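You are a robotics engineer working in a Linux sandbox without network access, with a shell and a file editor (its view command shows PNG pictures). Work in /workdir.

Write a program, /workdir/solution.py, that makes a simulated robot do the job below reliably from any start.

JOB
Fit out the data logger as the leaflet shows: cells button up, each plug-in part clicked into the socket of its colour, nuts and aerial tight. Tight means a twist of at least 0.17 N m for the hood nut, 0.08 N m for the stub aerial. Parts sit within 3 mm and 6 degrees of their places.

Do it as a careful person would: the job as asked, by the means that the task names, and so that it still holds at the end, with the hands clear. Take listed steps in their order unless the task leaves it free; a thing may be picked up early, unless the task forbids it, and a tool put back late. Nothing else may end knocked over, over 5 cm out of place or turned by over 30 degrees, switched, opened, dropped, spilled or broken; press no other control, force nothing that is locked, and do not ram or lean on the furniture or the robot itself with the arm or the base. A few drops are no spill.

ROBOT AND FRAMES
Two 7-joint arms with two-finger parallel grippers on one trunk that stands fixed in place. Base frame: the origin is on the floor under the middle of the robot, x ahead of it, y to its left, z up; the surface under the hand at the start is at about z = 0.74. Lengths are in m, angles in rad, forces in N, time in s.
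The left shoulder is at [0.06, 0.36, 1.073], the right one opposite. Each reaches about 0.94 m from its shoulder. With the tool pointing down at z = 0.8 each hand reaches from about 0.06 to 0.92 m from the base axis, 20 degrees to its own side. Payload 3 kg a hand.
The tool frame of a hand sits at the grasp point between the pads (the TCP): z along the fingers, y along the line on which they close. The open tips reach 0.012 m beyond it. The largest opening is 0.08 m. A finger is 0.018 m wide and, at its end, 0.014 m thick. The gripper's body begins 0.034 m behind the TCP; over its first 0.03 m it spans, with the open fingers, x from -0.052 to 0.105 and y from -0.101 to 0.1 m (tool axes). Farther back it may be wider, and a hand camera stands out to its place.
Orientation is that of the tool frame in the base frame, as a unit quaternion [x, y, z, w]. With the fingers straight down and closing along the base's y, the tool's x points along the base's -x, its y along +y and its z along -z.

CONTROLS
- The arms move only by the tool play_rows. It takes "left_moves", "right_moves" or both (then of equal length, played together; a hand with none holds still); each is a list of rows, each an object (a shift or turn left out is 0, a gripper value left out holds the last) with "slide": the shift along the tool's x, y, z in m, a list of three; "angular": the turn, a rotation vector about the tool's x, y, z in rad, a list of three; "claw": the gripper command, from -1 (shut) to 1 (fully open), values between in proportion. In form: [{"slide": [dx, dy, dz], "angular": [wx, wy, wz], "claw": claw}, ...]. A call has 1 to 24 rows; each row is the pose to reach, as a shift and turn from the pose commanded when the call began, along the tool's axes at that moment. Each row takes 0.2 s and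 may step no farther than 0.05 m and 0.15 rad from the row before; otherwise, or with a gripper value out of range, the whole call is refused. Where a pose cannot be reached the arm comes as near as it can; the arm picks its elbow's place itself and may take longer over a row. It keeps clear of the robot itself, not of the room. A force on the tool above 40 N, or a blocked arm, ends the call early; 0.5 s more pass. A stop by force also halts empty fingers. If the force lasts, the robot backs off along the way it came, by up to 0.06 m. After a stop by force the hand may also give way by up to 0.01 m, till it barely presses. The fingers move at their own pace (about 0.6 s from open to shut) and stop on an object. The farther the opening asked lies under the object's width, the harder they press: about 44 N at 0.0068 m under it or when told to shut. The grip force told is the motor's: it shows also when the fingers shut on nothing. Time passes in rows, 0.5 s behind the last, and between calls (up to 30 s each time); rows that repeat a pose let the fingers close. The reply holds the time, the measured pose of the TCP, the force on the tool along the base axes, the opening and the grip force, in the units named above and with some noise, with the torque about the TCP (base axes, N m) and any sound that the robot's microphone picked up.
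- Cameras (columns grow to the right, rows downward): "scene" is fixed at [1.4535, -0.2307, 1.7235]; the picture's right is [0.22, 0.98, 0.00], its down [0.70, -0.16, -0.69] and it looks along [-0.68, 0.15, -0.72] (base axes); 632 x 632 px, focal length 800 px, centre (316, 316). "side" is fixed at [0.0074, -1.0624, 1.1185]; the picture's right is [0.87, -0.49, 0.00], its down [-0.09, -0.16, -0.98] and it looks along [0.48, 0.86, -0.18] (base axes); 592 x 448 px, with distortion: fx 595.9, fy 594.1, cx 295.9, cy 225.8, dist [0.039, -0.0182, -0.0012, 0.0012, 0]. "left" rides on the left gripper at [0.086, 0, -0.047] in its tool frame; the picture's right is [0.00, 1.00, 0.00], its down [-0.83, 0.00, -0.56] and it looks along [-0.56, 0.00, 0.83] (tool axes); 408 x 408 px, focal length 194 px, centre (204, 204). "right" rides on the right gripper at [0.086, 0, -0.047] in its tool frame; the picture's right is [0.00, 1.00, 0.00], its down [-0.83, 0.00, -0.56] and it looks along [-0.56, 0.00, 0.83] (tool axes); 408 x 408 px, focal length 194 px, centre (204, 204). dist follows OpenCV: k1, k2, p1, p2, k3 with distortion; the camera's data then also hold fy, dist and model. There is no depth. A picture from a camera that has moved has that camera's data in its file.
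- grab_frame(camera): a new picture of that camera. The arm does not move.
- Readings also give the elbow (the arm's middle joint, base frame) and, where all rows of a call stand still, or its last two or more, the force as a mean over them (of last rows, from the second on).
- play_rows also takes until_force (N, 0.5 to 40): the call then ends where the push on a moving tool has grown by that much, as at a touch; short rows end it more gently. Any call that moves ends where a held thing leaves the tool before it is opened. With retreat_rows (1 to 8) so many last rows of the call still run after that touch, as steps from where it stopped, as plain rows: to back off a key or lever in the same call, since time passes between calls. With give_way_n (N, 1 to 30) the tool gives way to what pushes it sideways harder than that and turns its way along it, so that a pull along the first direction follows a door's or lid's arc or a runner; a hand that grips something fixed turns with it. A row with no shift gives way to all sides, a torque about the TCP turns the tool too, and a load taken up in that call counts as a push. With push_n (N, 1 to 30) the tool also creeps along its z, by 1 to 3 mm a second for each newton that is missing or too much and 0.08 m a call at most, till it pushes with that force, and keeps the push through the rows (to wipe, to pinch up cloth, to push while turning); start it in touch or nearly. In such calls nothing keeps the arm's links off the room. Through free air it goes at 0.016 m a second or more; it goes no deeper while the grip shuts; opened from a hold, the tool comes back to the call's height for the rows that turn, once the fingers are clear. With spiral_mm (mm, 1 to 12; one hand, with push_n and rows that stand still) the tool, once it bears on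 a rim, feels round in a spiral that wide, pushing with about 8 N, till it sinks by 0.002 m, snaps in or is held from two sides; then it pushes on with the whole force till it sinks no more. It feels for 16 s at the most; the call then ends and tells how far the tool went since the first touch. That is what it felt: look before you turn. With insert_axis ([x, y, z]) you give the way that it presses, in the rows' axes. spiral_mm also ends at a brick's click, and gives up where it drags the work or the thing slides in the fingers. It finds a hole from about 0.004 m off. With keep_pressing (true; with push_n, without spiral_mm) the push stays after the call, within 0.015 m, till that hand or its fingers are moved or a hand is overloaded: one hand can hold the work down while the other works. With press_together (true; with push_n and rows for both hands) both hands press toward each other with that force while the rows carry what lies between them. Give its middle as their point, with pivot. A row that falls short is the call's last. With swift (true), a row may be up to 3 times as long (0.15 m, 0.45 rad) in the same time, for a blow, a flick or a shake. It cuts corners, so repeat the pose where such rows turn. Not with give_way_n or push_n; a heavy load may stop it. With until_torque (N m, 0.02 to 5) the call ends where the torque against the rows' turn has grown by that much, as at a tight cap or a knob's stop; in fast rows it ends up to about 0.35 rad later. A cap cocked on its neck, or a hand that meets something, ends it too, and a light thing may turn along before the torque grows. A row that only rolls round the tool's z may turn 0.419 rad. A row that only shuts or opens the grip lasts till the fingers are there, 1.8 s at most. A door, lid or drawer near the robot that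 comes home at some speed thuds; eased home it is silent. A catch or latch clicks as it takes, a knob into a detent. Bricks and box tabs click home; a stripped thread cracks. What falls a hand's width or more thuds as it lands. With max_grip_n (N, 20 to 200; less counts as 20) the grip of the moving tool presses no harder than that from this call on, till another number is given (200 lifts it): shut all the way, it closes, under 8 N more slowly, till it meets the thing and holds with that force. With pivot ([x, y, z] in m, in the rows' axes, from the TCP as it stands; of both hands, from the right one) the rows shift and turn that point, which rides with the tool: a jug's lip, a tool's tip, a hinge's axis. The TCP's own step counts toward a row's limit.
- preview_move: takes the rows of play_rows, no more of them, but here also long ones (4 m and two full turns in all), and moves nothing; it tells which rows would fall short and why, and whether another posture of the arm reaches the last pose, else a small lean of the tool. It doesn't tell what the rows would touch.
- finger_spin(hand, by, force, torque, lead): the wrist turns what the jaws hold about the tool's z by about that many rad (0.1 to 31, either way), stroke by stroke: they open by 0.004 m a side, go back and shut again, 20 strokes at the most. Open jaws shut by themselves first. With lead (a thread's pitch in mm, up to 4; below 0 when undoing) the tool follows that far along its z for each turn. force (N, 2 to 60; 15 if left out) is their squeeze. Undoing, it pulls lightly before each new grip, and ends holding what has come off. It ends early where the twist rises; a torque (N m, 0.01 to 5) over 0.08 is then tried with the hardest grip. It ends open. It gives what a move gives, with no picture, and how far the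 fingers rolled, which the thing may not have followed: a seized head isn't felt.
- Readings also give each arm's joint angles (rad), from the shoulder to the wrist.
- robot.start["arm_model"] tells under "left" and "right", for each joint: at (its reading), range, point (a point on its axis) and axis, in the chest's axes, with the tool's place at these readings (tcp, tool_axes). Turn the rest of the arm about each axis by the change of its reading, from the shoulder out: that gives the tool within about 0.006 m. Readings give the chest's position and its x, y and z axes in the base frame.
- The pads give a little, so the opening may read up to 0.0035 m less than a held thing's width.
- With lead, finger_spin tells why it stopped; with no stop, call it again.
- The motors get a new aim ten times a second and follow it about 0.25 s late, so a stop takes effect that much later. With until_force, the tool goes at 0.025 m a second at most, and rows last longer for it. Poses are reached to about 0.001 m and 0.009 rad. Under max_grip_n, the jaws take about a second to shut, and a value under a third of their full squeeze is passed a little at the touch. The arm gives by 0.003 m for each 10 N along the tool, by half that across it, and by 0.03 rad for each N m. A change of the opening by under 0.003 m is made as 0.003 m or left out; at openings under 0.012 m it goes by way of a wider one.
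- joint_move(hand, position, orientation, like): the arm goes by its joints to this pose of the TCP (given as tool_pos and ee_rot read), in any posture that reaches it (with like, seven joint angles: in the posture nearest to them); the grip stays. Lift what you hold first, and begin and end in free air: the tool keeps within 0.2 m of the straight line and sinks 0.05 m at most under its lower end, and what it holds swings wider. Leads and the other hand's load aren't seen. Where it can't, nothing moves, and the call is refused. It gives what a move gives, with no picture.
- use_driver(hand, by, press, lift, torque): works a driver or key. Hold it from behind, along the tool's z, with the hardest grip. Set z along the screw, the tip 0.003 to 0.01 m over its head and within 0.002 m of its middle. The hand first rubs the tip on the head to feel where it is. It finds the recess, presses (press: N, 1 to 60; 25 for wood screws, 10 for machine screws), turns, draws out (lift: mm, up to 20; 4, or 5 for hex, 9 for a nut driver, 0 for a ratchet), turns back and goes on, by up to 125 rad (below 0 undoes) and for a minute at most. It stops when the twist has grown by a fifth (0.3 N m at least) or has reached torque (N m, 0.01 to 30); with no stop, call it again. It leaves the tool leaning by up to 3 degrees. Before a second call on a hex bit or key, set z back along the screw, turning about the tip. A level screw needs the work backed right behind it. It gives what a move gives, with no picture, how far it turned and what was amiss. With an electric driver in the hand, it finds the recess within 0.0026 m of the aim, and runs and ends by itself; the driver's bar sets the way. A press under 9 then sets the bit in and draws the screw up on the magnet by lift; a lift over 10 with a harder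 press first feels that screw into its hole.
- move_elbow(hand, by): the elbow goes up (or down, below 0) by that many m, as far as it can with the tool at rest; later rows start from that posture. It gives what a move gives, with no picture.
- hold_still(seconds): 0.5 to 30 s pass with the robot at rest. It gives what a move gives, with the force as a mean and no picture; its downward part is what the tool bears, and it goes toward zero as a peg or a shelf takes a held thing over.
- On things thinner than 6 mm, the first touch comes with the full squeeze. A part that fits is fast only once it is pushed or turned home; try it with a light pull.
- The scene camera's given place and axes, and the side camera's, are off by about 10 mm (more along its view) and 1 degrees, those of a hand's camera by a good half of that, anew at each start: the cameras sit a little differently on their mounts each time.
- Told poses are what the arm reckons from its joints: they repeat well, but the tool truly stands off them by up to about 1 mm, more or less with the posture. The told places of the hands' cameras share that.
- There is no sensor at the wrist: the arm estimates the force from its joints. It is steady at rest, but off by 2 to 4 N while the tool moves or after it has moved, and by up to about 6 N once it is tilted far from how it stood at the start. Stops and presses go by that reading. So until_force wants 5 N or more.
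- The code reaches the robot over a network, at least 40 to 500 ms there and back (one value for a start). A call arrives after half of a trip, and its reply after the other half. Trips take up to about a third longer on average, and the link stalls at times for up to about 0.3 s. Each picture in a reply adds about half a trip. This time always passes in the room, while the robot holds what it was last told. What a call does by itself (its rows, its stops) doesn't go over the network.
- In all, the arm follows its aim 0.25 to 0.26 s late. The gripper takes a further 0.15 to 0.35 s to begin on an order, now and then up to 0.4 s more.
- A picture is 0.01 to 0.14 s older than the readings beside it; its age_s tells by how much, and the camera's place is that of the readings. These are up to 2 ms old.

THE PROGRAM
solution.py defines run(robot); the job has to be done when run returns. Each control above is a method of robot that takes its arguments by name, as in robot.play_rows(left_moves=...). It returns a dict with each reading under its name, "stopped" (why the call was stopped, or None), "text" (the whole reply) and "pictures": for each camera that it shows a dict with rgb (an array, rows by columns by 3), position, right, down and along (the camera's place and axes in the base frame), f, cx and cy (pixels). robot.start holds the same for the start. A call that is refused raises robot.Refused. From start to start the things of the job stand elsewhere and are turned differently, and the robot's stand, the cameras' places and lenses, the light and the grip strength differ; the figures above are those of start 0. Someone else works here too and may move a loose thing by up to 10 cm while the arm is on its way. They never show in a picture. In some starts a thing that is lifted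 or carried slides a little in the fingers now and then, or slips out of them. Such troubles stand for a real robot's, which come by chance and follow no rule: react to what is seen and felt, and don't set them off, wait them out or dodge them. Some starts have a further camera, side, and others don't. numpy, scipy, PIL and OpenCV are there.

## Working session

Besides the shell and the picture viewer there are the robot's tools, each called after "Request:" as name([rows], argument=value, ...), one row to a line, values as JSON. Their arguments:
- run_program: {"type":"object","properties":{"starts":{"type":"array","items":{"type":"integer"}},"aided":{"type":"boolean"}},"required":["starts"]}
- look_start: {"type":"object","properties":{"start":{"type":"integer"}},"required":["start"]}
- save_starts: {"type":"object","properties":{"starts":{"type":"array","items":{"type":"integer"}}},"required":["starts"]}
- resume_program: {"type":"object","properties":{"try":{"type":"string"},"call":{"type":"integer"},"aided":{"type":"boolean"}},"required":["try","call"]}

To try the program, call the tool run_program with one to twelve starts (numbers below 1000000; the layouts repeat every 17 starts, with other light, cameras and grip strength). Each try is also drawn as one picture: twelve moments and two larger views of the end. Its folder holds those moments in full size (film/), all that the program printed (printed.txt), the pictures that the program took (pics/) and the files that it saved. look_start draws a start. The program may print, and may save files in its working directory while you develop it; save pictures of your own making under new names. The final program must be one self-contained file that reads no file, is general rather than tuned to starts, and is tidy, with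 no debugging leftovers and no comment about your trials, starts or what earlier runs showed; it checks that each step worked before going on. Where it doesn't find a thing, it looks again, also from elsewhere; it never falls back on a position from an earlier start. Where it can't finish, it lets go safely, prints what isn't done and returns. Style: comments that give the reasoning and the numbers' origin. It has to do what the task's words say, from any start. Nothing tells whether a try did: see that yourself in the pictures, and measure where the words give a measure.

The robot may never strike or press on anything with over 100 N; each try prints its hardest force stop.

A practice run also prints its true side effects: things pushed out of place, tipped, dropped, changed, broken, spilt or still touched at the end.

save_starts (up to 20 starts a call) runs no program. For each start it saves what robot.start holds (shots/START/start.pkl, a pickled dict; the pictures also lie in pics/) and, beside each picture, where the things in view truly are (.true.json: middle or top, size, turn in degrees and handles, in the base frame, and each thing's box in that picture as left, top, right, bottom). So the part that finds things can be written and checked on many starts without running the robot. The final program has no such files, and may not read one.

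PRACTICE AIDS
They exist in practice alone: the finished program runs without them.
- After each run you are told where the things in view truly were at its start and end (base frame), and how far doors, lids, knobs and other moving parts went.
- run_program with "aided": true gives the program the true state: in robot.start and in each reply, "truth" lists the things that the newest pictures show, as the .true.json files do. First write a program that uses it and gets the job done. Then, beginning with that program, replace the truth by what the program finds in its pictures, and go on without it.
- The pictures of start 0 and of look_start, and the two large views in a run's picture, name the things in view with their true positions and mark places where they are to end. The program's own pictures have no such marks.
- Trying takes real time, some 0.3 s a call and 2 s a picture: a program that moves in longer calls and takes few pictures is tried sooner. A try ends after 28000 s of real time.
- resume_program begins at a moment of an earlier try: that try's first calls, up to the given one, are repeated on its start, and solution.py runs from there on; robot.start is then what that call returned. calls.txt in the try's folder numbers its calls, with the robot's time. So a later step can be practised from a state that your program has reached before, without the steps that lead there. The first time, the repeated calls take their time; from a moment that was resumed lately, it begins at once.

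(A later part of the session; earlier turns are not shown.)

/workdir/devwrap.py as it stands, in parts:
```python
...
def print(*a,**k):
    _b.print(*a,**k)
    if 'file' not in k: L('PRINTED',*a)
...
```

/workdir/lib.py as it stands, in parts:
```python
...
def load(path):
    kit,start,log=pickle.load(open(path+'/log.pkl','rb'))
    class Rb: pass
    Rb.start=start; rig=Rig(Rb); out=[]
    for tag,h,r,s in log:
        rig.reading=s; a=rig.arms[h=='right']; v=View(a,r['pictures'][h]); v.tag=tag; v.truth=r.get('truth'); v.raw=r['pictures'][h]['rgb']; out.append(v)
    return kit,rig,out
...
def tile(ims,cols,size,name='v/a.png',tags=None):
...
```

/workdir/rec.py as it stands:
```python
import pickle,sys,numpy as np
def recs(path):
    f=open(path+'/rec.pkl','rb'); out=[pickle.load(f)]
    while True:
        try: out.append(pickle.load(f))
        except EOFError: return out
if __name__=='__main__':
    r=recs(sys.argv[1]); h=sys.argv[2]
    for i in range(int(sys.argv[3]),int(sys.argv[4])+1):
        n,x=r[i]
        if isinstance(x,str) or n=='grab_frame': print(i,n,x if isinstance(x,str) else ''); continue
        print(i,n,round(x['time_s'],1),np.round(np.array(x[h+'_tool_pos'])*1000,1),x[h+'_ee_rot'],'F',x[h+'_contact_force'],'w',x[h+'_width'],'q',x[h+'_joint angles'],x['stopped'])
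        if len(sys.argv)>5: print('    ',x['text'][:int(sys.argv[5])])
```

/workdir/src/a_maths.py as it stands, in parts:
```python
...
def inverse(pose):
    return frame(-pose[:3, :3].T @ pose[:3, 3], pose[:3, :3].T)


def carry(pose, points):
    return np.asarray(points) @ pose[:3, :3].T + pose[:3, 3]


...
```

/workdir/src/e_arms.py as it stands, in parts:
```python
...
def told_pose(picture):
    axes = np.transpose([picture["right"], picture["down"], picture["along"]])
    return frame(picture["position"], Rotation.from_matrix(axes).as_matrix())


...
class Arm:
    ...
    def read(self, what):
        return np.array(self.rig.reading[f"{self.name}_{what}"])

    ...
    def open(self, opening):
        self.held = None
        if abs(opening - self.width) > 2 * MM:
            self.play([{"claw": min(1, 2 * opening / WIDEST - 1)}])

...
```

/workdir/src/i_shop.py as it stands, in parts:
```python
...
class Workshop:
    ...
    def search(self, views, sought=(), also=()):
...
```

Request:
run_program(starts=[101,102,103,104,105,106,107,108], aided=false)

```text
start 101: the program ran to its end; ended at 1827 s after 892 calls; force stops 0; side effects: none; picture: runs/021_start101/film.png
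truly, at the start (base frame, m): lithium cell middle [0.718, 0.129, 0.775], turned -87.0 degrees; lithium cell middle [0.648, -0.18, 0.775], turned 121.0 degrees; lithium cell middle [0.832, -0.256, 0.765], turned 166.0 degrees; lithium cell middle [0.784, -0.387, 0.765], turned 86.0 degrees; desiccant canister middle [0.726, -0.254, 0.768], turned 135.0 degrees; circuit board middle [0.757, -0.01, 0.768], turned -90.0 degrees; logger hood middle [0.645, 0.255, 0.797], turned 0.0 degrees; terminal plug middle [0.608, -0.357, 0.756], turned -141.0 degrees; terminal plug middle [0.489, -0.187, 0.756], turned -36.0 degrees; terminal plug middle [0.519, -0.238, 0.756], turned 60.0 degrees; terminal plug middle [0.417, -0.179, 0.746], turned 81.0 degrees; blade fuse middle [0.487, -0.23, 0.756], turned 115.0 degrees; memory module middle [0.536, -0.344, 0.756], turned -22.0 degrees; radio module middle [0.675, -0.227, 0.756], turned -75.0 degrees; hood nut middle [0.705, -0.185, 0.76], turned -90.0 degrees; hood nut middle [0.647, -0.331, 0.76], turned 33.0 degrees
truly, at the end (base frame, m): lithium cell middle [0.646, 0.069, 0.784], turned -90.0 degrees; lithium cell middle [0.647, -0.011, 0.784], turned 111.0 degrees; lithium cell middle [0.647, -0.05, 0.784], turned 146.0 degrees; lithium cell middle [0.646, 0.029, 0.784], turned 123.0 degrees; desiccant canister middle [0.646, -0.09, 0.776], turned 166.0 degrees; circuit board middle [0.578, -0.01, 0.776], turned -90.0 degrees; logger hood middle [0.61, -0.01, 0.805], turned -90.0 degrees; terminal plug middle [0.572, 0.062, 0.786], turned 90.0 degrees; terminal plug middle [0.572, 0.039, 0.786], turned 90.0 degrees; terminal plug middle [0.572, 0.016, 0.786], turned 89.0 degrees; terminal plug middle [0.572,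 -0.007, 0.786], turned 89.0 degrees; blade fuse middle [0.572, -0.029, 0.785], turned 90.0 degrees; memory module middle [0.573, -0.052, 0.789], turned 90.0 degrees; radio module middle [0.573, -0.08, 0.791], turned 90.0 degrees; hood nut middle [0.61, -0.122, 0.834], turned 139.0 degrees; hood nut middle [0.61, 0.1, 0.834], turned 37.0 degrees
cell 1: the cell seems to have moved
radio module: the fingers closed to 24 mm, not 20 mm

start 102: the program ran to its end; ended at 1990 s after 1042 calls; force stops 0; side effects: none; picture: runs/021_start102/film.png
truly, at the start (base frame, m): lithium cell middle [0.758, -0.058, 0.775], turned -147.0 degrees; lithium cell middle [0.636, -0.075, 0.775], turned 53.0 degrees; lithium cell middle [0.842, -0.219, 0.753], turned -106.0 degrees; lithium cell middle [0.82, -0.239, 0.765], turned 60.0 degrees; desiccant canister middle [0.718, -0.266, 0.768], turned 144.0 degrees; circuit board middle [0.757, 0.09, 0.768], turned -90.0 degrees; logger hood middle [0.645, 0.355, 0.797], turned 0.0 degrees; terminal plug middle [0.504, -0.233, 0.756], turned -149.0 degrees; terminal plug middle [0.563, -0.091, 0.756], turned 73.0 degrees; terminal plug middle [0.472, -0.103, 0.749], turned 100.0 degrees; terminal plug middle [0.518, -0.137, 0.756], turned 14.0 degrees; blade fuse middle [0.422, -0.151, 0.746], turned 101.0 degrees; memory module middle [0.589, -0.264, 0.756], turned -16.0 degrees; radio module middle [0.642, -0.252, 0.756], turned 122.0 degrees; hood nut middle [0.628, -0.123, 0.76], turned -1.0 degrees; hood nut middle [0.66, -0.165, 0.76], turned 41.0 degrees
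truly, at the end (base frame, m): lithium cell middle [0.647, 0.13, 0.784], turned -132.0 degrees; lithium cell middle [0.647, 0.17, 0.784], turned 63.0 degrees; lithium cell middle [0.647, 0.05, 0.784], turned -88.0 degrees; lithium cell middle [0.647, 0.09, 0.784], turned 87.0 degrees; desiccant canister middle [0.647, 0.01, 0.776], turned 163.0 degrees; circuit board middle [0.579, 0.09, 0.776], turned -90.0 degrees; logger hood middle [0.611, 0.091, 0.805], turned -90.0 degrees; terminal plug middle [0.573, 0.162, 0.786], turned 90.0 degrees; terminal plug middle [0.573, 0.139, 0.786], turned 90.0 degrees; terminal plug middle [0.573, 0.116, 0.786], turned 90.0 degrees; terminal plug middle [0.573, 0.094, 0.786], turned 90.0 degrees; blade fuse middle [0.573, 0.071, 0.784], turned 90.0 degrees; memory module middle [0.573, 0.048, 0.789], turned 90.0 degrees; radio module middle [0.573, 0.02, 0.791], turned 90.0 degrees; hood nut middle [0.61, -0.021, 0.834], turned -53.0 degrees; hood nut middle [0.611, 0.201, 0.834], turned 111.0 degrees
cell 4: the cell has left the fingers
cell 4: the cell has left the fingers
radio module: the fingers closed to 24 mm, not 20 mm

start 103: the program ran to its end; ended at 1835 s after 927 calls; force stops 0; side effects: none; picture: runs/021_start103/film.png
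truly, at the start (base frame, m): lithium cell middle [0.702, 0.25, 0.775], turned -5.0 degrees; lithium cell middle [0.783, -0.042, 0.775], turned -134.0 degrees; lithium cell middle [0.848, -0.168, 0.765], turned -34.0 degrees; lithium cell middle [0.677, -0.286, 0.765], turned -130.0 degrees; desiccant canister middle [0.681, -0.144, 0.768], turned 91.0 degrees; circuit board middle [0.757, 0.09, 0.768], turned -90.0 degrees; logger hood middle [0.645, 0.355, 0.797], turned 0.0 degrees; terminal plug middle [0.594, -0.318, 0.746], turned 123.0 degrees; terminal plug middle [0.515, -0.083, 0.756], turned 109.0 degrees; terminal plug middle [0.551, -0.149, 0.756], turned 15.0 degrees; terminal plug middle [0.472, -0.099, 0.746], turned -26.0 degrees; blade fuse middle [0.465, -0.142, 0.746], turned 17.0 degrees; memory module middle [0.497, -0.288, 0.746], turned -57.0 degrees; radio module middle [0.671, -0.093, 0.756], turned -72.0 degrees; hood nut middle [0.734, -0.09, 0.76], turned -63.0 degrees; hood nut middle [0.643, -0.232, 0.76], turned 148.0 degrees
truly, at the end (base frame, m): lithium cell middle [0.646, 0.17, 0.784], turned 43.0 degrees; lithium cell middle [0.646, 0.09, 0.784], turned -92.0 degrees; lithium cell middle [0.646, 0.05, 0.784], turned 149.0 degrees; lithium cell middle [0.647, 0.129, 0.784], turned -102.0 degrees; desiccant canister middle [0.645, 0.01, 0.776], turned 105.0 degrees; circuit board middle [0.579, 0.09, 0.776], turned -90.0 degrees; logger hood middle [0.61, 0.09, 0.805], turned -90.0 degrees; terminal plug middle [0.573, 0.163, 0.786], turned 90.0 degrees; terminal plug middle [0.573, 0.14, 0.786], turned 90.0 degrees; terminal plug middle [0.573, 0.116, 0.786], turned 90.0 degrees; terminal plug middle [0.573, 0.094, 0.786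], turned 90.0 degrees; blade fuse middle [0.572, 0.072, 0.784], turned 90.0 degrees; memory module middle [0.572, 0.048, 0.789], turned 89.0 degrees; radio module middle [0.572, 0.02, 0.791], turned 89.0 degrees; hood nut middle [0.61, -0.021, 0.834], turned -108.0 degrees; hood nut middle [0.61, 0.201, 0.834], turned 148.0 degrees

start 104: the program ran to its end; ended at 2101 s after 1017 calls; force stops 0; side effects: none; picture: runs/021_start104/film.png
truly, at the start (base frame, m): lithium cell middle [0.815, -0.075, 0.775], turned -90.0 degrees; lithium cell middle [0.815, -0.13, 0.775], turned -90.0 degrees; lithium cell middle [0.886, -0.162, 0.765], turned -160.0 degrees; lithium cell middle [0.875, -0.283, 0.765], turned 30.0 degrees; desiccant canister middle [0.734, -0.143, 0.768], turned 155.0 degrees; circuit board middle [0.807, 0.09, 0.768], turned -90.0 degrees; logger hood middle [0.7, 0.327, 0.797], turned 5.0 degrees; terminal plug middle [0.598, -0.336, 0.746], turned -6.0 degrees; terminal plug middle [0.549, -0.173, 0.756], turned 153.0 degrees; terminal plug middle [0.634, -0.086, 0.756], turned -113.0 degrees; terminal plug middle [0.587, -0.088, 0.756], turned -180.0 degrees; blade fuse middle [0.462, -0.196, 0.746], turned -179.0 degrees; memory module middle [0.519, -0.238, 0.746], turned -39.0 degrees; radio module middle [0.692, -0.118, 0.756], turned -13.0 degrees; hood nut middle [0.78, -0.252, 0.76], turned -18.0 degrees; hood nut middle [0.697, -0.215, 0.76], turned -158.0 degrees
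truly, at the end (base frame, m): lithium cell middle [0.696, 0.13, 0.784], turned 92.0 degrees; lithium cell middle [0.696, 0.17, 0.784], turned -145.0 degrees; lithium cell middle [0.696, 0.05, 0.784], turned 41.0 degrees; lithium cell middle [0.696, 0.09, 0.784], turned -131.0 degrees; desiccant canister middle [0.697, 0.01, 0.776], turned 164.0 degrees; circuit board middle [0.628, 0.09, 0.776], turned -90.0 degrees; logger hood middle [0.659, 0.09, 0.805], turned -90.0 degrees; terminal plug middle [0.622, 0.162, 0.786], turned 90.0 degrees; terminal plug middle [0.622, 0.138, 0.786], turned 90.0 degrees; terminal plug middle [0.622, 0.115, 0.786], turned 89.0 degrees; terminal plug middle [0.622, 0.092, 0.786], turned 90.0 degrees; blade fuse middle [0.622, 0.071, 0.785], turned 90.0 degrees; memory module middle [0.622, 0.047, 0.79], turned 90.0 degrees; radio module middle [0.622, 0.02, 0.792], turned 89.0 degrees; hood nut middle [0.66, -0.021, 0.834], turned 18.0 degrees; hood nut middle [0.659, 0.201, 0.834], turned 135.0 degrees

start 105: the program ran to its end; ended at 1661 s after 851 calls; force stops 0; side effects: none; picture: runs/021_start105/film.png
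truly, at the start (base frame, m): lithium cell middle [0.786, -0.158, 0.775], turned -178.0 degrees; lithium cell middle [0.639, -0.179, 0.775], turned -116.0 degrees; lithium cell middle [0.859, -0.288, 0.765], turned -99.0 degrees; lithium cell middle [0.791, -0.362, 0.775], turned 86.0 degrees; desiccant canister middle [0.673, -0.35, 0.768], turned 107.0 degrees; circuit board middle [0.757, -0.01, 0.768], turned -90.0 degrees; logger hood middle [0.645, 0.255, 0.797], turned 0.0 degrees; terminal plug middle [0.499, -0.357, 0.756], turned -2.0 degrees; terminal plug middle [0.548, -0.181, 0.756], turned -134.0 degrees; terminal plug middle [0.414, -0.215, 0.746], turned -107.0 degrees; terminal plug middle [0.487, -0.208, 0.756], turned -144.0 degrees; blade fuse middle [0.412, -0.289, 0.746], turned -21.0 degrees; memory module middle [0.62, -0.365, 0.756], turned -125.0 degrees; radio module middle [0.717, -0.355, 0.756], turned 102.0 degrees; hood nut middle [0.667, -0.223, 0.76], turned 78.0 degrees; hood nut middle [0.65, -0.295, 0.76], turned -84.0 degrees
truly, at the end (base frame, m): lithium cell middle [0.647, 0.029, 0.784], turned -143.0 degrees; lithium cell middle [0.647, -0.011, 0.784], turned -128.0 degrees; lithium cell middle [0.646, -0.051, 0.784], turned 115.0 degrees; lithium cell middle [0.647, 0.069, 0.784], turned 148.0 degrees; desiccant canister middle [0.646, -0.091, 0.776], turned 142.0 degrees; circuit board middle [0.578, -0.011, 0.776], turned -90.0 degrees; logger hood middle [0.61, -0.01, 0.805], turned -90.0 degrees; terminal plug middle [0.573, 0.061, 0.786], turned 90.0 degrees; terminal plug middle [0.572, 0.037, 0.786], turned 90.0 degrees; terminal plug middle [0.572, 0.014, 0.786], turned 90.0 degrees; terminal plug middle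 [0.572, -0.009, 0.786], turned 90.0 degrees; blade fuse middle [0.572, -0.03, 0.784], turned 90.0 degrees; memory module middle [0.572, -0.053, 0.79], turned 90.0 degrees; radio module middle [0.572, -0.082, 0.791], turned 90.0 degrees; hood nut middle [0.61, 0.1, 0.834], turned 55.0 degrees; hood nut middle [0.609, -0.122, 0.834], turned -174.0 degrees

start 106: the program ran to its end; ended at 1828 s after 877 calls; force stops 0; side effects: none; picture: runs/021_start106/film.png
truly, at the start (base frame, m): lithium cell middle [0.785, -0.135, 0.775], turned -104.0 degrees; lithium cell middle [0.632, -0.074, 0.775], turned 67.0 degrees; lithium cell middle [0.765, -0.185, 0.775], turned -90.0 degrees; lithium cell middle [0.802, -0.261, 0.775], turned -87.0 degrees; desiccant canister middle [0.679, -0.196, 0.768], turned -114.0 degrees; circuit board middle [0.757, 0.09, 0.768], turned -90.0 degrees; logger hood middle [0.705, 0.398, 0.796], turned -2.0 degrees; terminal plug middle [0.504, -0.22, 0.756], turned -12.0 degrees; terminal plug middle [0.558, -0.129, 0.756], turned 100.0 degrees; terminal plug middle [0.59, -0.12, 0.763], turned -90.0 degrees; terminal plug middle [0.468, -0.114, 0.746], turned -48.0 degrees; blade fuse middle [0.543, -0.089, 0.756], turned -179.0 degrees; memory module middle [0.568, -0.294, 0.746], turned 143.0 degrees; radio module middle [0.697, -0.151, 0.756], turned -63.0 degrees; hood nut middle [0.692, -0.102, 0.76], turned -137.0 degrees; hood nut middle [0.72, -0.227, 0.76], turned -179.0 degrees
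truly, at the end (base frame, m): lithium cell middle [0.646, 0.13, 0.784], turned 90.0 degrees; lithium cell middle [0.645, 0.169, 0.784], turned 79.0 degrees; lithium cell middle [0.646, 0.09, 0.784], turned -75.0 degrees; lithium cell middle [0.646, 0.05, 0.784], turned -63.0 degrees; desiccant canister middle [0.646, 0.01, 0.776], turned -79.0 degrees; circuit board middle [0.578, 0.089, 0.776], turned -90.0 degrees; logger hood middle [0.609, 0.089, 0.805], turned -90.0 degrees; terminal plug middle [0.572, 0.162, 0.786], turned 90.0 degrees; terminal plug middle [0.572, 0.138, 0.786], turned 90.0 degrees; terminal plug middle [0.572, 0.116, 0.786], turned -90.0 degrees; terminal plug middle [0.572, 0.092, 0.786], turned 90.0 degrees; blade fuse middle [0.572, 0.07, 0.784], turned 91.0 degrees; memory module middle [0.572, 0.047, 0.79], turned 90.0 degrees; radio module middle [0.572, 0.019, 0.791], turned 90.0 degrees; hood nut middle [0.609, 0.201, 0.834], turned 8.0 degrees; hood nut middle [0.609, -0.021, 0.834], turned -158.0 degrees

start 107: the program ran to its end; ended at 1888 s after 914 calls; force stops 0; side effects: none; picture: runs/021_start107/film.png
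truly, at the start (base frame, m): lithium cell middle [0.783, -0.039, 0.775], turned -149.0 degrees; lithium cell middle [0.765, -0.13, 0.775], turned -90.0 degrees; lithium cell middle [0.855, -0.188, 0.765], turned 63.0 degrees; lithium cell middle [0.747, -0.206, 0.775], turned 76.0 degrees; desiccant canister middle [0.705, -0.24, 0.768], turned -90.0 degrees; circuit board middle [0.757, 0.09, 0.768], turned -90.0 degrees; logger hood middle [0.661, 0.358, 0.797], turned -6.0 degrees; terminal plug middle [0.647, -0.285, 0.746], turned -78.0 degrees; terminal plug middle [0.507, -0.182, 0.756], turned -139.0 degrees; terminal plug middle [0.579, -0.181, 0.756], turned 85.0 degrees; terminal plug middle [0.466, -0.112, 0.746], turned -7.0 degrees; blade fuse middle [0.563, -0.101, 0.756], turned -45.0 degrees; memory module middle [0.389, -0.252, 0.746], turned 168.0 degrees; radio module middle [0.711, -0.101, 0.756], turned 106.0 degrees; hood nut middle [0.64, -0.206, 0.76], turned 148.0 degrees; hood nut middle [0.643, -0.118, 0.76], turned 0.0 degrees
truly, at the end (base frame, m): lithium cell middle [0.646, 0.09, 0.784], turned -110.0 degrees; lithium cell middle [0.646, 0.169, 0.784], turned -38.0 degrees; lithium cell middle [0.646, 0.05, 0.784], turned -83.0 degrees; lithium cell middle [0.646, 0.129, 0.784], turned 116.0 degrees; desiccant canister middle [0.646, 0.01, 0.776], turned -91.0 degrees; circuit board middle [0.577, 0.089, 0.776], turned -90.0 degrees; logger hood middle [0.61, 0.09, 0.805], turned -90.0 degrees; terminal plug middle [0.571, 0.161, 0.786], turned 90.0 degrees; terminal plug middle [0.571, 0.138, 0.786], turned 90.0 degrees; terminal plug middle [0.571, 0.114, 0.786], turned 89.0 degrees; terminal plug middle [0.571, 0.092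, 0.786], turned 90.0 degrees; blade fuse middle [0.571, 0.07, 0.784], turned 90.0 degrees; memory module middle [0.571, 0.046, 0.79], turned 90.0 degrees; radio module middle [0.571, 0.018, 0.792], turned 90.0 degrees; hood nut middle [0.61, 0.2, 0.834], turned 146.0 degrees; hood nut middle [0.61, -0.022, 0.834], turned -27.0 degrees

start 108: the program ran to its end; ended at 1588 s after 843 calls; force stops 0; side effects: logger cell is still touched; picture: runs/021_start108/film.png
truly, at the start (base frame, m): lithium cell middle [0.838, -0.153, 0.775], turned -40.0 degrees; lithium cell middle [0.815, -0.23, 0.775], turned -90.0 degrees; lithium cell middle [0.889, -0.272, 0.765], turned -61.0 degrees; lithium cell middle [0.778, -0.384, 0.765], turned -12.0 degrees; desiccant canister middle [0.778, -0.229, 0.768], turned 5.0 degrees; circuit board middle [0.807, -0.01, 0.768], turned -90.0 degrees; logger hood middle [0.695, 0.255, 0.797], turned 0.0 degrees; terminal plug middle [0.651, -0.351, 0.756], turned -55.0 degrees; terminal plug middle [0.536, -0.229, 0.756], turned 46.0 degrees; terminal plug middle [0.635, -0.177, 0.756], turned -141.0 degrees; terminal plug middle [0.54, -0.196, 0.756], turned 158.0 degrees; blade fuse middle [0.518, -0.276, 0.751], turned -107.0 degrees; memory module middle [0.452, -0.403, 0.746], turned -125.0 degrees; radio module middle [0.732, -0.2, 0.756], turned 96.0 degrees; hood nut middle [0.688, -0.202, 0.76], turned -36.0 degrees; hood nut middle [0.7, -0.324, 0.76], turned 101.0 degrees
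truly, at the end (base frame, m): lithium cell middle [0.697, -0.01, 0.784], turned 166.0 degrees; lithium cell middle [0.695, 0.07, 0.784], turned -19.0 degrees; lithium cell middle [0.107, -0.058, 0.153], turned 18.0 degrees; lithium cell middle [0.697, 0.03, 0.784], turned 125.0 degrees; desiccant canister middle [0.778, -0.229, 0.768], turned 5.0 degrees; circuit board middle [0.47, 0.06, 0.746], turned -90.0 degrees; logger hood middle [0.695, 0.255, 0.797], turned 0.0 degrees; terminal plug middle [0.651, -0.351, 0.756], turned -55.0 degrees; terminal plug middle [0.536, -0.229, 0.756], turned 46.0 degrees; terminal plug middle [0.635, -0.177, 0.756], turned -141.0 degrees; terminal plug middle [0.54, -0.196, 0.756], turned 158.0 degrees; blade fuse middle [0.518, -0.276, 0.751], turned -107.0 degrees; memory module middle [0.452, -0.403, 0.746], turned -125.0 degrees; radio module middle [0.732, -0.2, 0.756], turned 96.0 degrees; hood nut middle [0.688, -0.202, 0.76], turned -36.0 degrees; hood nut middle [0.7, -0.324, 0.76], turned 101.0 degrees
cell 1: the cell has left the fingers
cell 4: the cell has left the fingers
cell 4: no cell is to be seen
cell 4: no cell is to be seen
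cell 4: no cell is to be seen
cell 4: no cell is to be seen
Giving up, as too many attempts have failed. Not done: cell 4, desiccant canister, circuit board, blue plug, white plug, yellow plug, red plug, radio module, memory module, fuse, hood, nut 1, nut 2, aerial.
```

```bash
cd /workdir; cp -r src bak/src_run021; ls runs/021_start108 runs/021_start108/film; head -c 1500 runs/021_start108/calls.txt; echo; grep -n "thud\|left the tool\|heard\|leaves" runs/021_start108/calls.txt | cut -c1-250 | head -20; ls runs/021_start108/pics | head -5
```

```text
runs/021_start108:
calls.txt
film
film.png
pics
printed.txt
solution.py

runs/021_start108/film:
00_0s.png
01_40s.png
02_88s.png
03_164s.png
04_267s.png
05_370s.png
06_579s.png
07_796s.png
08_980s.png
09_1146s.png
10_1418s.png
11_1588s.png
1 1.3 s hold_still
2 1.8 s grab_frame
3 4.3 s joint_move
4 7.9 s joint_move
5 9.3 s hold_still
6 9.9 s grab_frame
7 12.6 s joint_move
8 14.1 s hold_still
9 14.6 s grab_frame
10 18.4 s joint_move
11 19.9 s hold_still
12 20.4 s grab_frame
13 23.1 s joint_move
14 24.6 s hold_still
15 25.1 s grab_frame
16 29.8 s joint_move
17 33.5 s joint_move
18 35.0 s hold_still
19 35.5 s grab_frame
20 38.2 s joint_move
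21 39.7 s hold_still
22 40.1 s grab_frame
23 44.0 s joint_move
24 45.6 s hold_still
25 46.0 s grab_frame
26 48.7 s joint_move
27 50.2 s hold_still
28 50.7 s grab_frame
29 55.5 s joint_move
30 58.8 s joint_move
31 60.4 s hold_still
32 60.8 s grab_frame
33 62.8 s joint_move
34 64.3 s hold_still
35 64.8 s grab_frame
36 68.3 s joint_move
37 69.9 s hold_still
38 70.5 s grab_frame
39 74.1 s joint_move
40 75.6 s hold_still
41 76.1 s grab_frame
42 79.2 s joint_move
43 81.8 s joint_move
44 83.3 s hold_still
45 83.8 s grab_frame
46 86.3 s joint_move
47 87.8 s hold_still
48 88.3 s grab_frame
49 91.3 s joint_move
50 92.8 s hold_still
51 93.2 s grab_frame
52 95.8 s joint_move
53 97.3 s hold_still
54 97.9 s grab_frame
55 101.6 s joint_move
56 103.2 s hold_still
57 103.6 s grab_frame
58 106.0 s joint_move
59 107.4 s hold_still
60 108.0 s grab_frame
61 141.9 s joint_move
62 143.5 s hold_still
63 144.0 s grab_frame
64 151.2 s joint_move
65 152.7 s hold_still
66 153.2 s grab_frame
67 156.6 s joint_move
68 158.1 s hold_still
69 158.6 s grab_frame
70 163.8 s play_rows
71 167.0 s joint_move
72 168.5
000_left.json
000_left.png
000_right.json
000_right.png
000_scene.json
```

```bash
cd /workdir && awk '$2>300 && $2<520 {printf "%s:%s:%s ", $1,$2,substr($4,1,5)}' runs/021_start108/calls.txt; echo; ls runs/021_start108/pics | grep png | sed -n 50,80p | tr '\n' ' '; cat runs/021_start108/pics/060_*.json | head -c 700; echo; echo "all earlier slips of round parts:"; grep -E "TROUBLE.*(cell|canister) has left" runs/01[5-9]_*/log.txt runs/020_*/log.txt | cut -c1-140
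```

```text
138:300.8:play_ 139:304.2:play_ 140:307.7:play_ 141:308.9:play_ 142:310.6:play_ 143:311.9:play_ 144:313.5:hold_ 145:313.9:grab_ 146:322.2:play_ 147:324.1:joint 148:325.6:hold_ 149:326.2:grab_ 150:328.5:joint 151:330.1:hold_ 152:330.5:grab_ 153:332.9:joint 154:334.5:hold_ 155:335.0:grab_ 156:339.3:play_ 157:343.1:joint 158:344.6:hold_ 159:345.1:grab_ 160:347.2:play_ 161:349.1:play_ 162:350.8:play_ 163:352.8:play_ 164:354.9:play_ 165:359.9:joint 166:364.1:play_ 167:366.4:play_ 168:369.6:joint 169:371.5:play_ 170:373.0:hold_ 171:373.5:grab_ 172:375.2:hold_ 173:375.7:grab_ 174:378.0:play_ 175:380.0:play_ 176:381.7:play_ 177:383.3:play_ 178:385.2:play_ 179:387.0:play_ 180:388.7:play_ 181:393.1:joint 182:394.5:play_ 183:399.2:joint 184:400.9:play_ 185:402.4:hold_ 186:402.9:grab_ 187:404.8:play_ 188:407.8:play_ 189:411.3:play_ 190:412.5:play_ 191:414.2:play_ 192:415.4:play_ 193:416.8:hold_ 194:417.3:grab_ 195:423.0:play_ 196:426.6:joint 197:431.1:joint 198:432.7:hold_ 199:433.1:grab_ 200:438.9:joint 201:440.4:hold_ 202:440.9:grab_ 203:443.6:joint 204:445.1:hold_ 205:445.5:grab_ 206:450.1:play_ 207:452.9:joint 208:454.5:hold_ 209:455.1:grab_ 210:457.1:play_ 211:459.0:play_ 212:460.7:play_ 213:462.7:play_ 214:464.3:play_ 215:469.3:joint 216:471.1:play_ 217:472.6:hold_ 218:473.1:grab_ 219:475.1:joint 220:478.3:play_ 221:480.4:play_ 222:481.7:play_ 223:485.7:play_ 224:490.7:joint 225:493.5:joint 226:495.0:hold_ 227:495.5:grab_ 228:498.1:joint 229:499.6:hold_ 230:500.1:grab_ 231:502.4:joint 232:503.9:hold_ 233:504.4:grab_ 234:507.3:play_ 235:509.9:joint 236:511.4:hold_ 237:511.9:grab_ 238:514.0:play_ 239:515.9:play_ 240:517.5:play_ 241:519.5:play_ 
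235_right.png 239_right.png 242_right.png 246_right.png 256_right.png 266_left.png 269_left.png 272_left.png 276_left.png 286_left.png 294_left.png 300_right.png 303_right.png 306_right.png 311_right.png 323_left.png 327_left.png 330_left.png 333_left.png 336_left.png 339_left.png 342_left.png 347_right.png 350_right.png 353_right.png 356_right.png 359_right.png 362_right.png 365_left.png 369_left.png 372_left.png 
all earlier slips of round parts:
runs/016_start1/log.txt:[ 193.3 c116 p29] TROUBLE in travel : the cell has left the fingers
runs/016_start1/log.txt:[ 295.3 c172 p43] TROUBLE in travel : the cell has left the fingers
runs/016_start11/log.txt:[ 463.5 c267 p56] TROUBLE in travel : the desiccant canister has left the fingers
runs/016_start7/log.txt:[ 282.0 c192 p43] TROUBLE in travel : the cell has left the fingers
runs/018_start17/log.txt:[ 436.7 c238 p54] TROUBLE in hand_over : the cell has left the fingers
runs/018_start26/log.txt:[ 323.2 c212 p49] TROUBLE in hand_over : the desiccant canister has left the fingers
runs/018_start31/log.txt:[ 226.9 c124 p30] TROUBLE in hand_over : the cell has left the fingers
runs/018_start32/log.txt:[ 590.9 c349 p79] TROUBLE in hand_over : the cell has left the fingers
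runs/019_start35/log.txt:[ 275.6 c159 p38] TROUBLE in travel : the cell has left the fingers
runs/019_start35/log.txt:[ 530.0 c314 p69] TROUBLE in pick : the cell has left the fingers
runs/019_start41/log.txt:[ 367.5 c193 p43] TROUBLE in hand_over : the cell has left the fingers
runs/019_start41/log.txt:[ 526.2 c283 p67] TROUBLE in hand_over : the cell has left the fingers
runs/019_start48/log.txt:[ 222.8 c123 p30] TROUBLE in hand_over : the cell has left the fingers
runs/020_start58/log.txt:[ 400.7 c243 p51] TROUBLE in travel : the desiccant canister has left the fingers
runs/020_start63/log.txt:[ 453.7 c241 p54] TROUBLE in travel : the cell has left the fingers
runs/020_start66/log.txt:[ 159.1 c89 p26] TROUBLE in travel : the cell has left the fingerscat: 'runs/021_start108/pics/060_*.json': No such file or directory
```

```bash
cd /workdir && awk '$2>=510 && $2<680 {printf "%s:%s:%s ", $1,$2,substr($4,1,5)}' runs/021_start108/calls.txt; echo; python - <<'E'
import json,glob,numpy as np
np.set_printoptions(precision=0,suppress=True)
for f in sorted(glob.glob('runs/021_start108/pics/*.json')):
    n=f.split('/')[-1]; k=int(n.split('_')[0])
    if 225<k<345:
        d=json.load(open(f)); print(n,np.array(d['position'])*1000,np.round(d['along'],2).tolist())
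E
```

```text
236:511.4:hold_ 237:511.9:grab_ 238:514.0:play_ 239:515.9:play_ 240:517.5:play_ 241:519.5:play_ 242:521.0:play_ 243:524.3:joint 244:525.6:play_ 245:527.1:hold_ 246:527.6:grab_ 247:529.5:play_ 248:532.5:play_ 249:536.1:play_ 250:537.3:play_ 251:538.8:play_ 252:540.1:play_ 253:541.7:hold_ 254:542.2:grab_ 255:544.6:play_ 256:548.3:joint 257:552.5:joint 258:554.1:hold_ 259:554.6:grab_ 260:562.4:joint 261:563.9:hold_ 262:564.4:grab_ 263:567.4:joint 264:568.9:hold_ 265:569.4:grab_ 266:574.1:play_ 267:578.9:joint 268:580.4:hold_ 269:580.9:grab_ 270:583.0:play_ 271:585.0:play_ 272:586.7:play_ 273:588.7:play_ 274:590.4:play_ 275:595.5:joint 276:597.5:hold_ 277:599.4:play_ 278:604.5:joint 279:607.3:joint 280:608.8:hold_ 281:609.2:grab_ 282:612.1:joint 283:613.7:hold_ 284:614.2:grab_ 285:616.5:joint 286:618.0:hold_ 287:618.5:grab_ 288:621.9:joint 289:623.3:hold_ 290:623.9:grab_ 291:625.9:joint 292:627.4:hold_ 293:627.9:grab_ 294:631.3:joint 295:632.8:hold_ 296:633.3:grab_ 297:636.9:joint 298:638.4:hold_ 299:639.0:grab_ 300:642.0:joint 301:644.7:joint 302:646.2:hold_ 303:646.6:grab_ 304:649.1:joint 305:650.6:hold_ 306:651.1:grab_ 307:654.1:joint 308:655.5:hold_ 309:656.0:grab_ 310:658.1:joint 311:659.6:hold_ 312:660.1:grab_ 313:663.1:joint 314:664.5:hold_ 315:665.0:grab_ 316:667.4:joint 317:668.8:hold_ 318:669.3:grab_ 319:675.5:joint 320:677.0:hold_ 321:677.5:grab_ 322:679.8:joint 
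230_left.json [655. 104. 901.] [0.28, -0.48, -0.83]
235_right.json [778. -98. 903.] [0.66, -0.38, -0.65]
239_right.json [ 871. -150.  912.] [-0.49, 0.28, -0.83]
242_right.json [ 780. -210.  920.] [-0.06, 0.04, -1.0]
246_right.json [ 759. -206.  855.] [0.63, 0.41, -0.65]
256_right.json [420. 143. 834.] [-0.38, -0.66, -0.65]
266_left.json [313. 115. 896.] [0.56, -0.0, -0.83]
269_left.json [404.  54. 920.] [0.08, 0.0, -1.0]
272_left.json [313.  -6. 896.] [0.56, 0.0, -0.83]
276_left.json [330. 135. 874.] [0.28, -0.49, -0.83]
286_left.json [656.  63. 883.] [0.28, -0.49, -0.82]
294_left.json [655.  63. 900.] [0.28, -0.48, -0.83]
300_right.json [ 827. -214.  893.] [-0.0, -0.56, -0.83]
303_right.json [ 919. -269.  903.] [-0.56, -0.0, -0.83]
306_right.json [ 829. -329.  920.] [-0.07, -0.0, -1.0]
311_right.json [ 801. -307.  845.] [0.71, 0.27, -0.65]
323_left.json [277. 158. 984.] [0.56, -0.0, -0.83]
327_left.json [ 433.   55. 1000.] [0.07, 0.0, -1.0]
330_left.json [277. -46. 984.] [0.56, -0.0, -0.83]
333_left.json [632. 284. 986.] [0.56, -0.0, -0.83]
336_left.json [532. 224. 986.] [0.56, -0.0, -0.83]
339_left.json [681.  14. 986.] [0.56, -0.0, -0.83]
342_left.json [412.  35. 986.] [0.56, -0.0, -0.83]
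```

View /workdir/runs/021_start108/film.png

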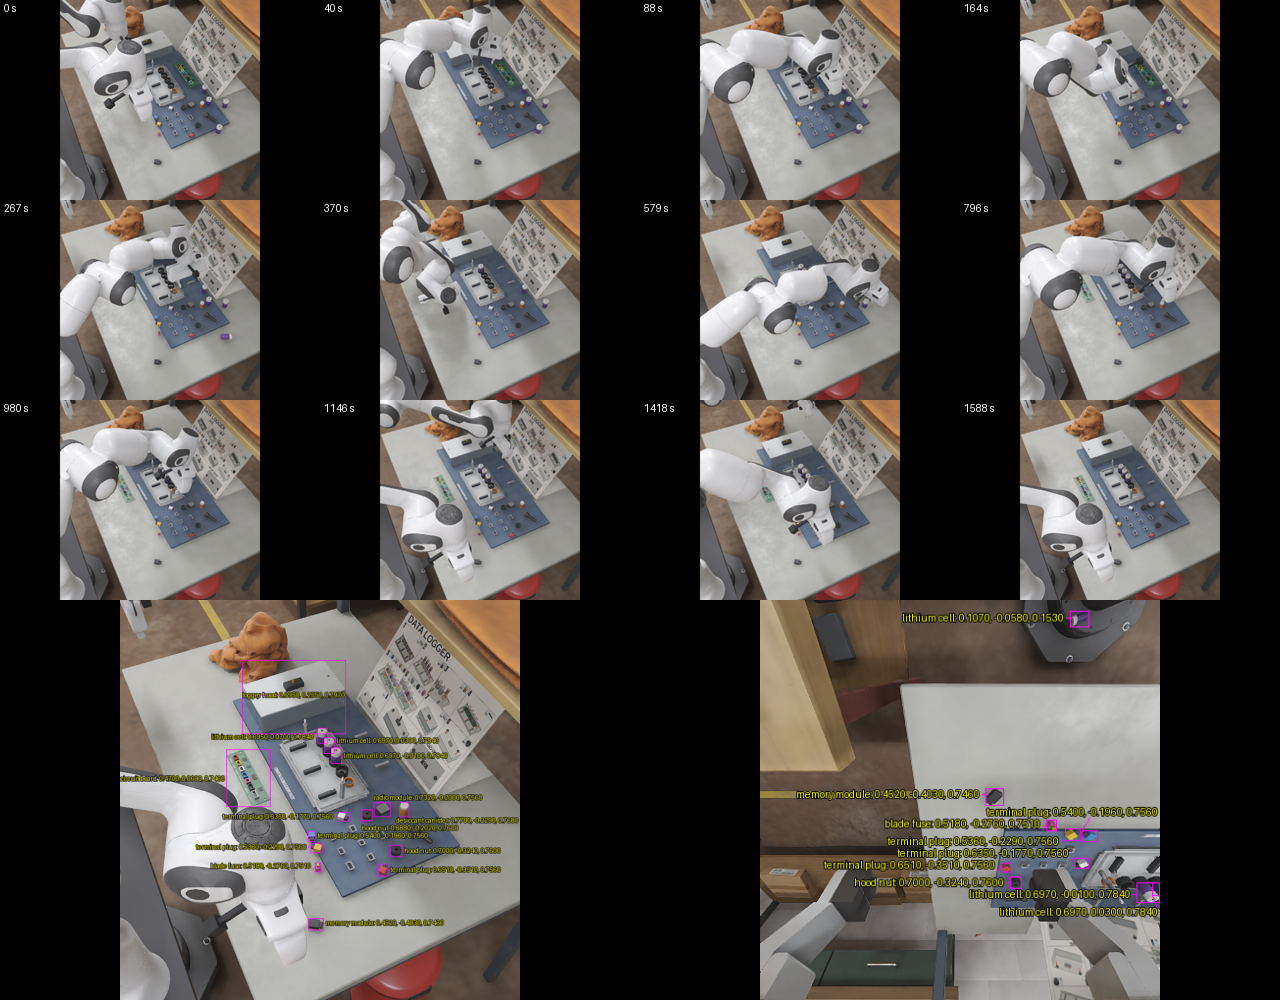

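```bash
cd /workdir && cat > t39.py <<'E'
import glob,re,pickle,numpy as np
from rec import recs
np.set_printoptions(precision=0,suppress=True,linewidth=200)
for f in sorted(glob.glob('runs/01[6-9]_*/log.txt')+glob.glob('runs/020_*/log.txt')):
    L=open(f).read().split('\n'); hits=[(i,l) for i,l in enumerate(L) if re.search(r'TROUBLE.*has left the f',l)]
    if not hits: continue
    r=recs(f[:-8])
    for i,l in hits:
        c=int(re.search(r' c(\d+) ',l)[1]); name=re.search(r': the (.*) has left',l)[1]
        test=any('TEST DROP' in x for x in L[max(0,i-4):i])
        if test and name not in('cell','desiccant canister'): continue
        ok=[(k,n,x) for k,(n,x) in enumerate(r[1:c+1],1) if n!='grab_frame' and not isinstance(x,str)]
        # the arm whose width fell
        h=min(('left','right'),key=lambda h:ok[-1][2][h+'_width'])
        j=max(k for k in range(len(ok)) if ok[k][2][h+'_width']>ok[-1][2][h+'_width']+0.004)
        j=min(j,len(ok)-2)
        while ok[j][2][h+'_width']<ok[j-1][2][h+'_width']-0.003: j-=1
        a,b=ok[j],ok[j+1]
        nxt=next((x for x in L[i:i+14] if re.search(r'\+ '+name,x)),'')
        m=re.search(r'\[([^\]]*)\] q',nxt[10:])
        print(f[5:-8],'T' if test else ' ',name[:8].ljust(8),b[1][:5],np.array(a[2][h+'_tool_pos'])*1000,'->',np.array(b[2][h+'_tool_pos'])*1000,f"{b[2]['time_s']-a[2]['time_s']:.1f}s",(b[2]['stopped'] or '')[:25],'| found',re.sub(r'\s+',' ',m[1]) if m else None)
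E
python t39.py
```

```text
016_start1 T cell     play_ [666.  89. 856.] -> [665.  90. 856.] 1.3s  | found 711.4 89.2 769.4
016_start1   cell     joint [705.  90. 827.] -> [420.   0. 894.] 5.0s stopped (left hand): the  | found 418.3 12.3 752.3
016_start11 T desiccan play_ [663. -20. 825.] -> [663. -20. 825.] 1.5s  | found 618.9 11.8 767.6
016_start7   cell     joint [420.  60. 918.] -> [451.  24. 920.] 1.8s stopped (left hand): the  | found None
016_start7   aerial   joint [ 707. -382.  845.] -> [ 617. -161.  883.] 2.2s stopped (right hand): the | found  632.2 -181.2 836.5
018_start17 T cell     play_ [590.  90. 908.] -> [590.  90. 908.] 1.4s  | found None
018_start17   hood     play_ [645. 355. 830.] -> [645. 355. 831.] 1.4s  | found 646.2 354.1 751.4
018_start22   blue plu joint [409.  47. 777.] -> [410.  38. 787.] 1.6s stopped (right hand): the | found 405.2 33.7 746. 
018_start26 T desiccan play_ [590.  40. 908.] -> [590.  40. 908.] 1.2s  | found None
018_start31 T cell     play_ [690.  39. 923.] -> [690.  39. 923.] 1.2s  | found 677.6 93.9 782.9
018_start31   red plug joint [420.  60. 918.] -> [500.  49. 903.] 2.0s stopped (left hand): the  | found 512.6 94. 745.5
018_start32 T cell     play_ [640.  92. 908.] -> [640.  92. 908.] 1.2s  | found 497.9 50.4 752.7
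018_start32   aerial   play_ [ 700. -106.  766.] -> [ 700. -106.  766.] 1.3s  | found  702.8 -106. 759.8
019_start35 T cell     play_ [721.  31. 840.] -> [721.  31. 840.] 1.3s  | found 689.4 45.3 771.3
019_start35   cell     play_ [421.  61. 786.] -> [422.  61. 785.] 1.3s  | found 424.7 58.8 764.9
019_start35   white pl joint [411.  50. 780.] -> [411.  46. 782.] 1.4s stopped (right hand): the | found 489.7 75. 763.3
019_start35   yellow p joint [432.  62. 779.] -> [433.  24. 787.] 1.8s stopped (right hand): the | found 413.7 10. 745.5
019_start41 T cell     play_ [420.   0. 807.] -> [420.   0. 807.] 1.7s  | found 421.2 50. 752.5
019_start41 T cell     play_ [420.   0. 807.] -> [420.   0. 807.] 1.6s  | found 419.8 33.7 752.4
019_start48 T cell     play_ [420.  -0. 826.] -> [420.  -0. 826.] 1.1s  | found 415.4 118.8 752.2
020_start51   memory m joint [ 588. -268.  821.] -> [ 557. -141.  819.] 2.1s stopped (right hand): the | found  562.3 -153.3 755.8
020_start51   aerial   joint [ 704. -190.  852.] -> [656.   5. 912.] 1.5s stopped (right hand): the | found 682.2 -56.7 784. 
020_start58   desiccan joint [420.  62. 853.] -> [521. -68. 858.] 2.5s stopped (left hand): the  | found  487.9 -119.8 759.2
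020_start62   blue plu joint [409.  49. 780.] -> [418.   2. 867.] 4.6s stopped (right hand): the | found 393.2 26.5 747.9
020_start63   cell     joint [ 878. -308.  847.] -> [ 801. -207.  845.] 2.3s stopped (right hand): the | found  847.4 -234.8 763.2
020_start66   cell     joint [ 740. -288.  829.] -> [539.  15. 823.] 2.7s stopped (right hand): the | found 448.3 -5.9 752.2
020_start66   aerial   joint [469.  56. 778.] -> [469.  57. 778.] 1.3s stopped (right hand): the | found 472.8 73.4 748.8
```

```bash
cd /workdir && grep -E "TROUBLE.*closed to" runs/01[6-9]_*/log.txt runs/020_*/log.txt | cut -c1-140; cat > t40.py <<'E'
# crops of a place in the pictures of a final-build run: t40.py RUN_startN "(x,y,z)" radius [max eye distance]
from lib import *
import json
p='runs/'+sys.argv[1]; P=np.array(eval(sys.argv[2]))/1000; R=float(sys.argv[3]); D=float(sys.argv[4]) if len(sys.argv)>4 else 0.19
lo,hi=(int(a) for a in sys.argv[5:7]) if len(sys.argv)>6 else (0,10**5)
ims=[];tags=[]
for f in sorted(glob.glob(p+'/pics/*_[lr]*.json'),key=lambda f:int(f.split('/')[-1].split('_')[0])):
    d=json.load(open(f)); n=f.split('/')[-1][:-5]
    if not lo<=int(n.split('_')[0])<=hi: continue
    l=carry(inverse(told_pose(d)),P)
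    if l[2]<0.03 or np.linalg.norm(l)>D: continue
    c=l[:2]/l[2]*d['f']+(d['cx'],d['cy'])
    if abs(c-204).max()>190: continue
    r=int(R*d['f']/l[2]); im=cv2.imread(f[:-5]+'.png')
    ims.append(cv2.resize(cv2.getRectSubPix(im,(2*r,2*r),tuple(c)),(300,300),interpolation=cv2.INTER_CUBIC)[::-1,::-1]); tags.append(n)
print(tags); ims,tags=ims[-24:],tags[-24:]
tile(ims,6,260,tags=tags)
E
python t40.py 021_start101 "(675,-227,756)" 0.06 0.2 480 900
```

```text
runs/016_start11/log.txt:[ 208.2 c112 p29] TROUBLE in pick : the fingers closed to 0 mm, not 26 mm
runs/018_start30/log.txt:[ 934.8 c565 p108] TROUBLE in pick : the fingers closed to 24 mm, not 20 mm
runs/018_start30/log.txt:[1742.2 c863 p156] TROUBLE in pick : the fingers closed to 0 mm, not 16 mm
runs/018_start31/log.txt:[2030.1 c1125 p218] TROUBLE in pick : the fingers closed to 62 mm, not 67 mm
runs/018_start31/log.txt:[2052.3 c1145 p222] TROUBLE in pick : the fingers closed to 62 mm, not 67 mm
runs/018_start31/log.txt:[2076.6 c1167 p226] TROUBLE in pick : the fingers closed to 62 mm, not 67 mm
runs/018_start31/log.txt:[2098.7 c1187 p230] TROUBLE in pick : the fingers closed to 62 mm, not 67 mm
runs/019_start45/log.txt:[1127.5 c724 p190] TROUBLE in pick : the fingers closed to 0 mm, not 12 mm
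runs/019_start45/log.txt:[1161.3 c745 p194] TROUBLE in pick : the fingers closed to 0 mm, not 12 mm
['514_right', '560_right', '563_right', '566_right', '570_right', '823_right', '826_right', '863_right', '866_right', '869_right', '873_right']
```

View /workdir/v/a.png

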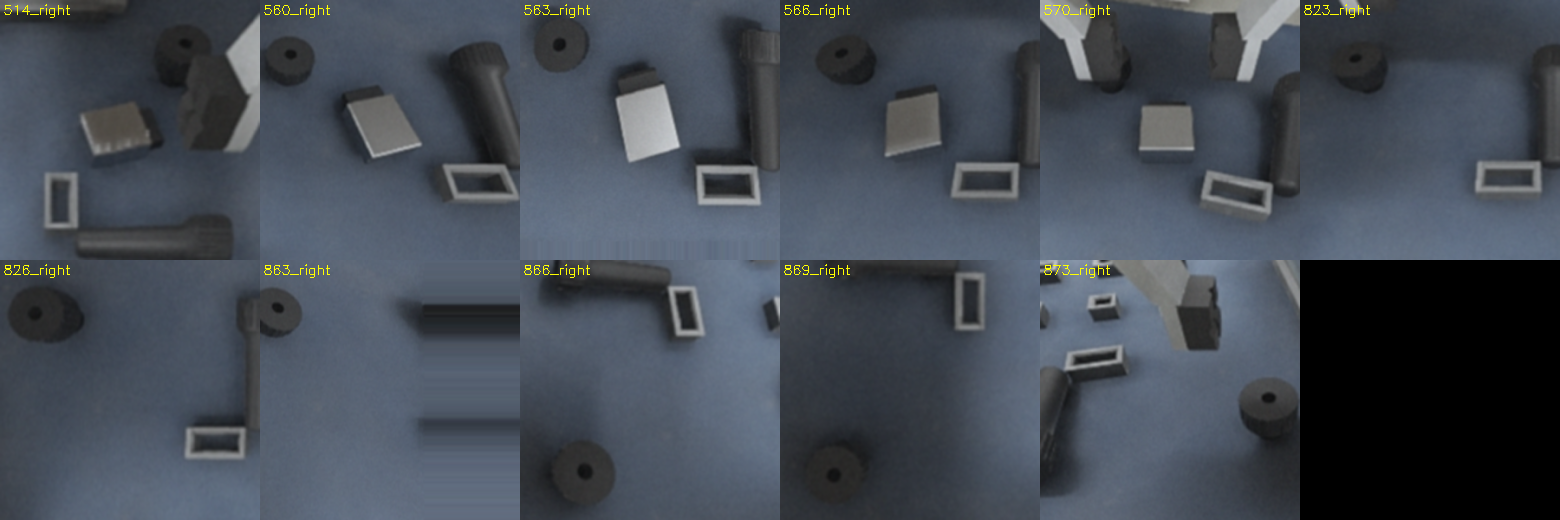

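```bash
cd /workdir && python t40.py 021_start101 "(420,60,748)" 0.05 0.2 571 660
```

```text
['580_right', '589_left', '592_left', '595_left', '600_right', '611_left', '614_left', '617_left', '622_right', '632_right']
```

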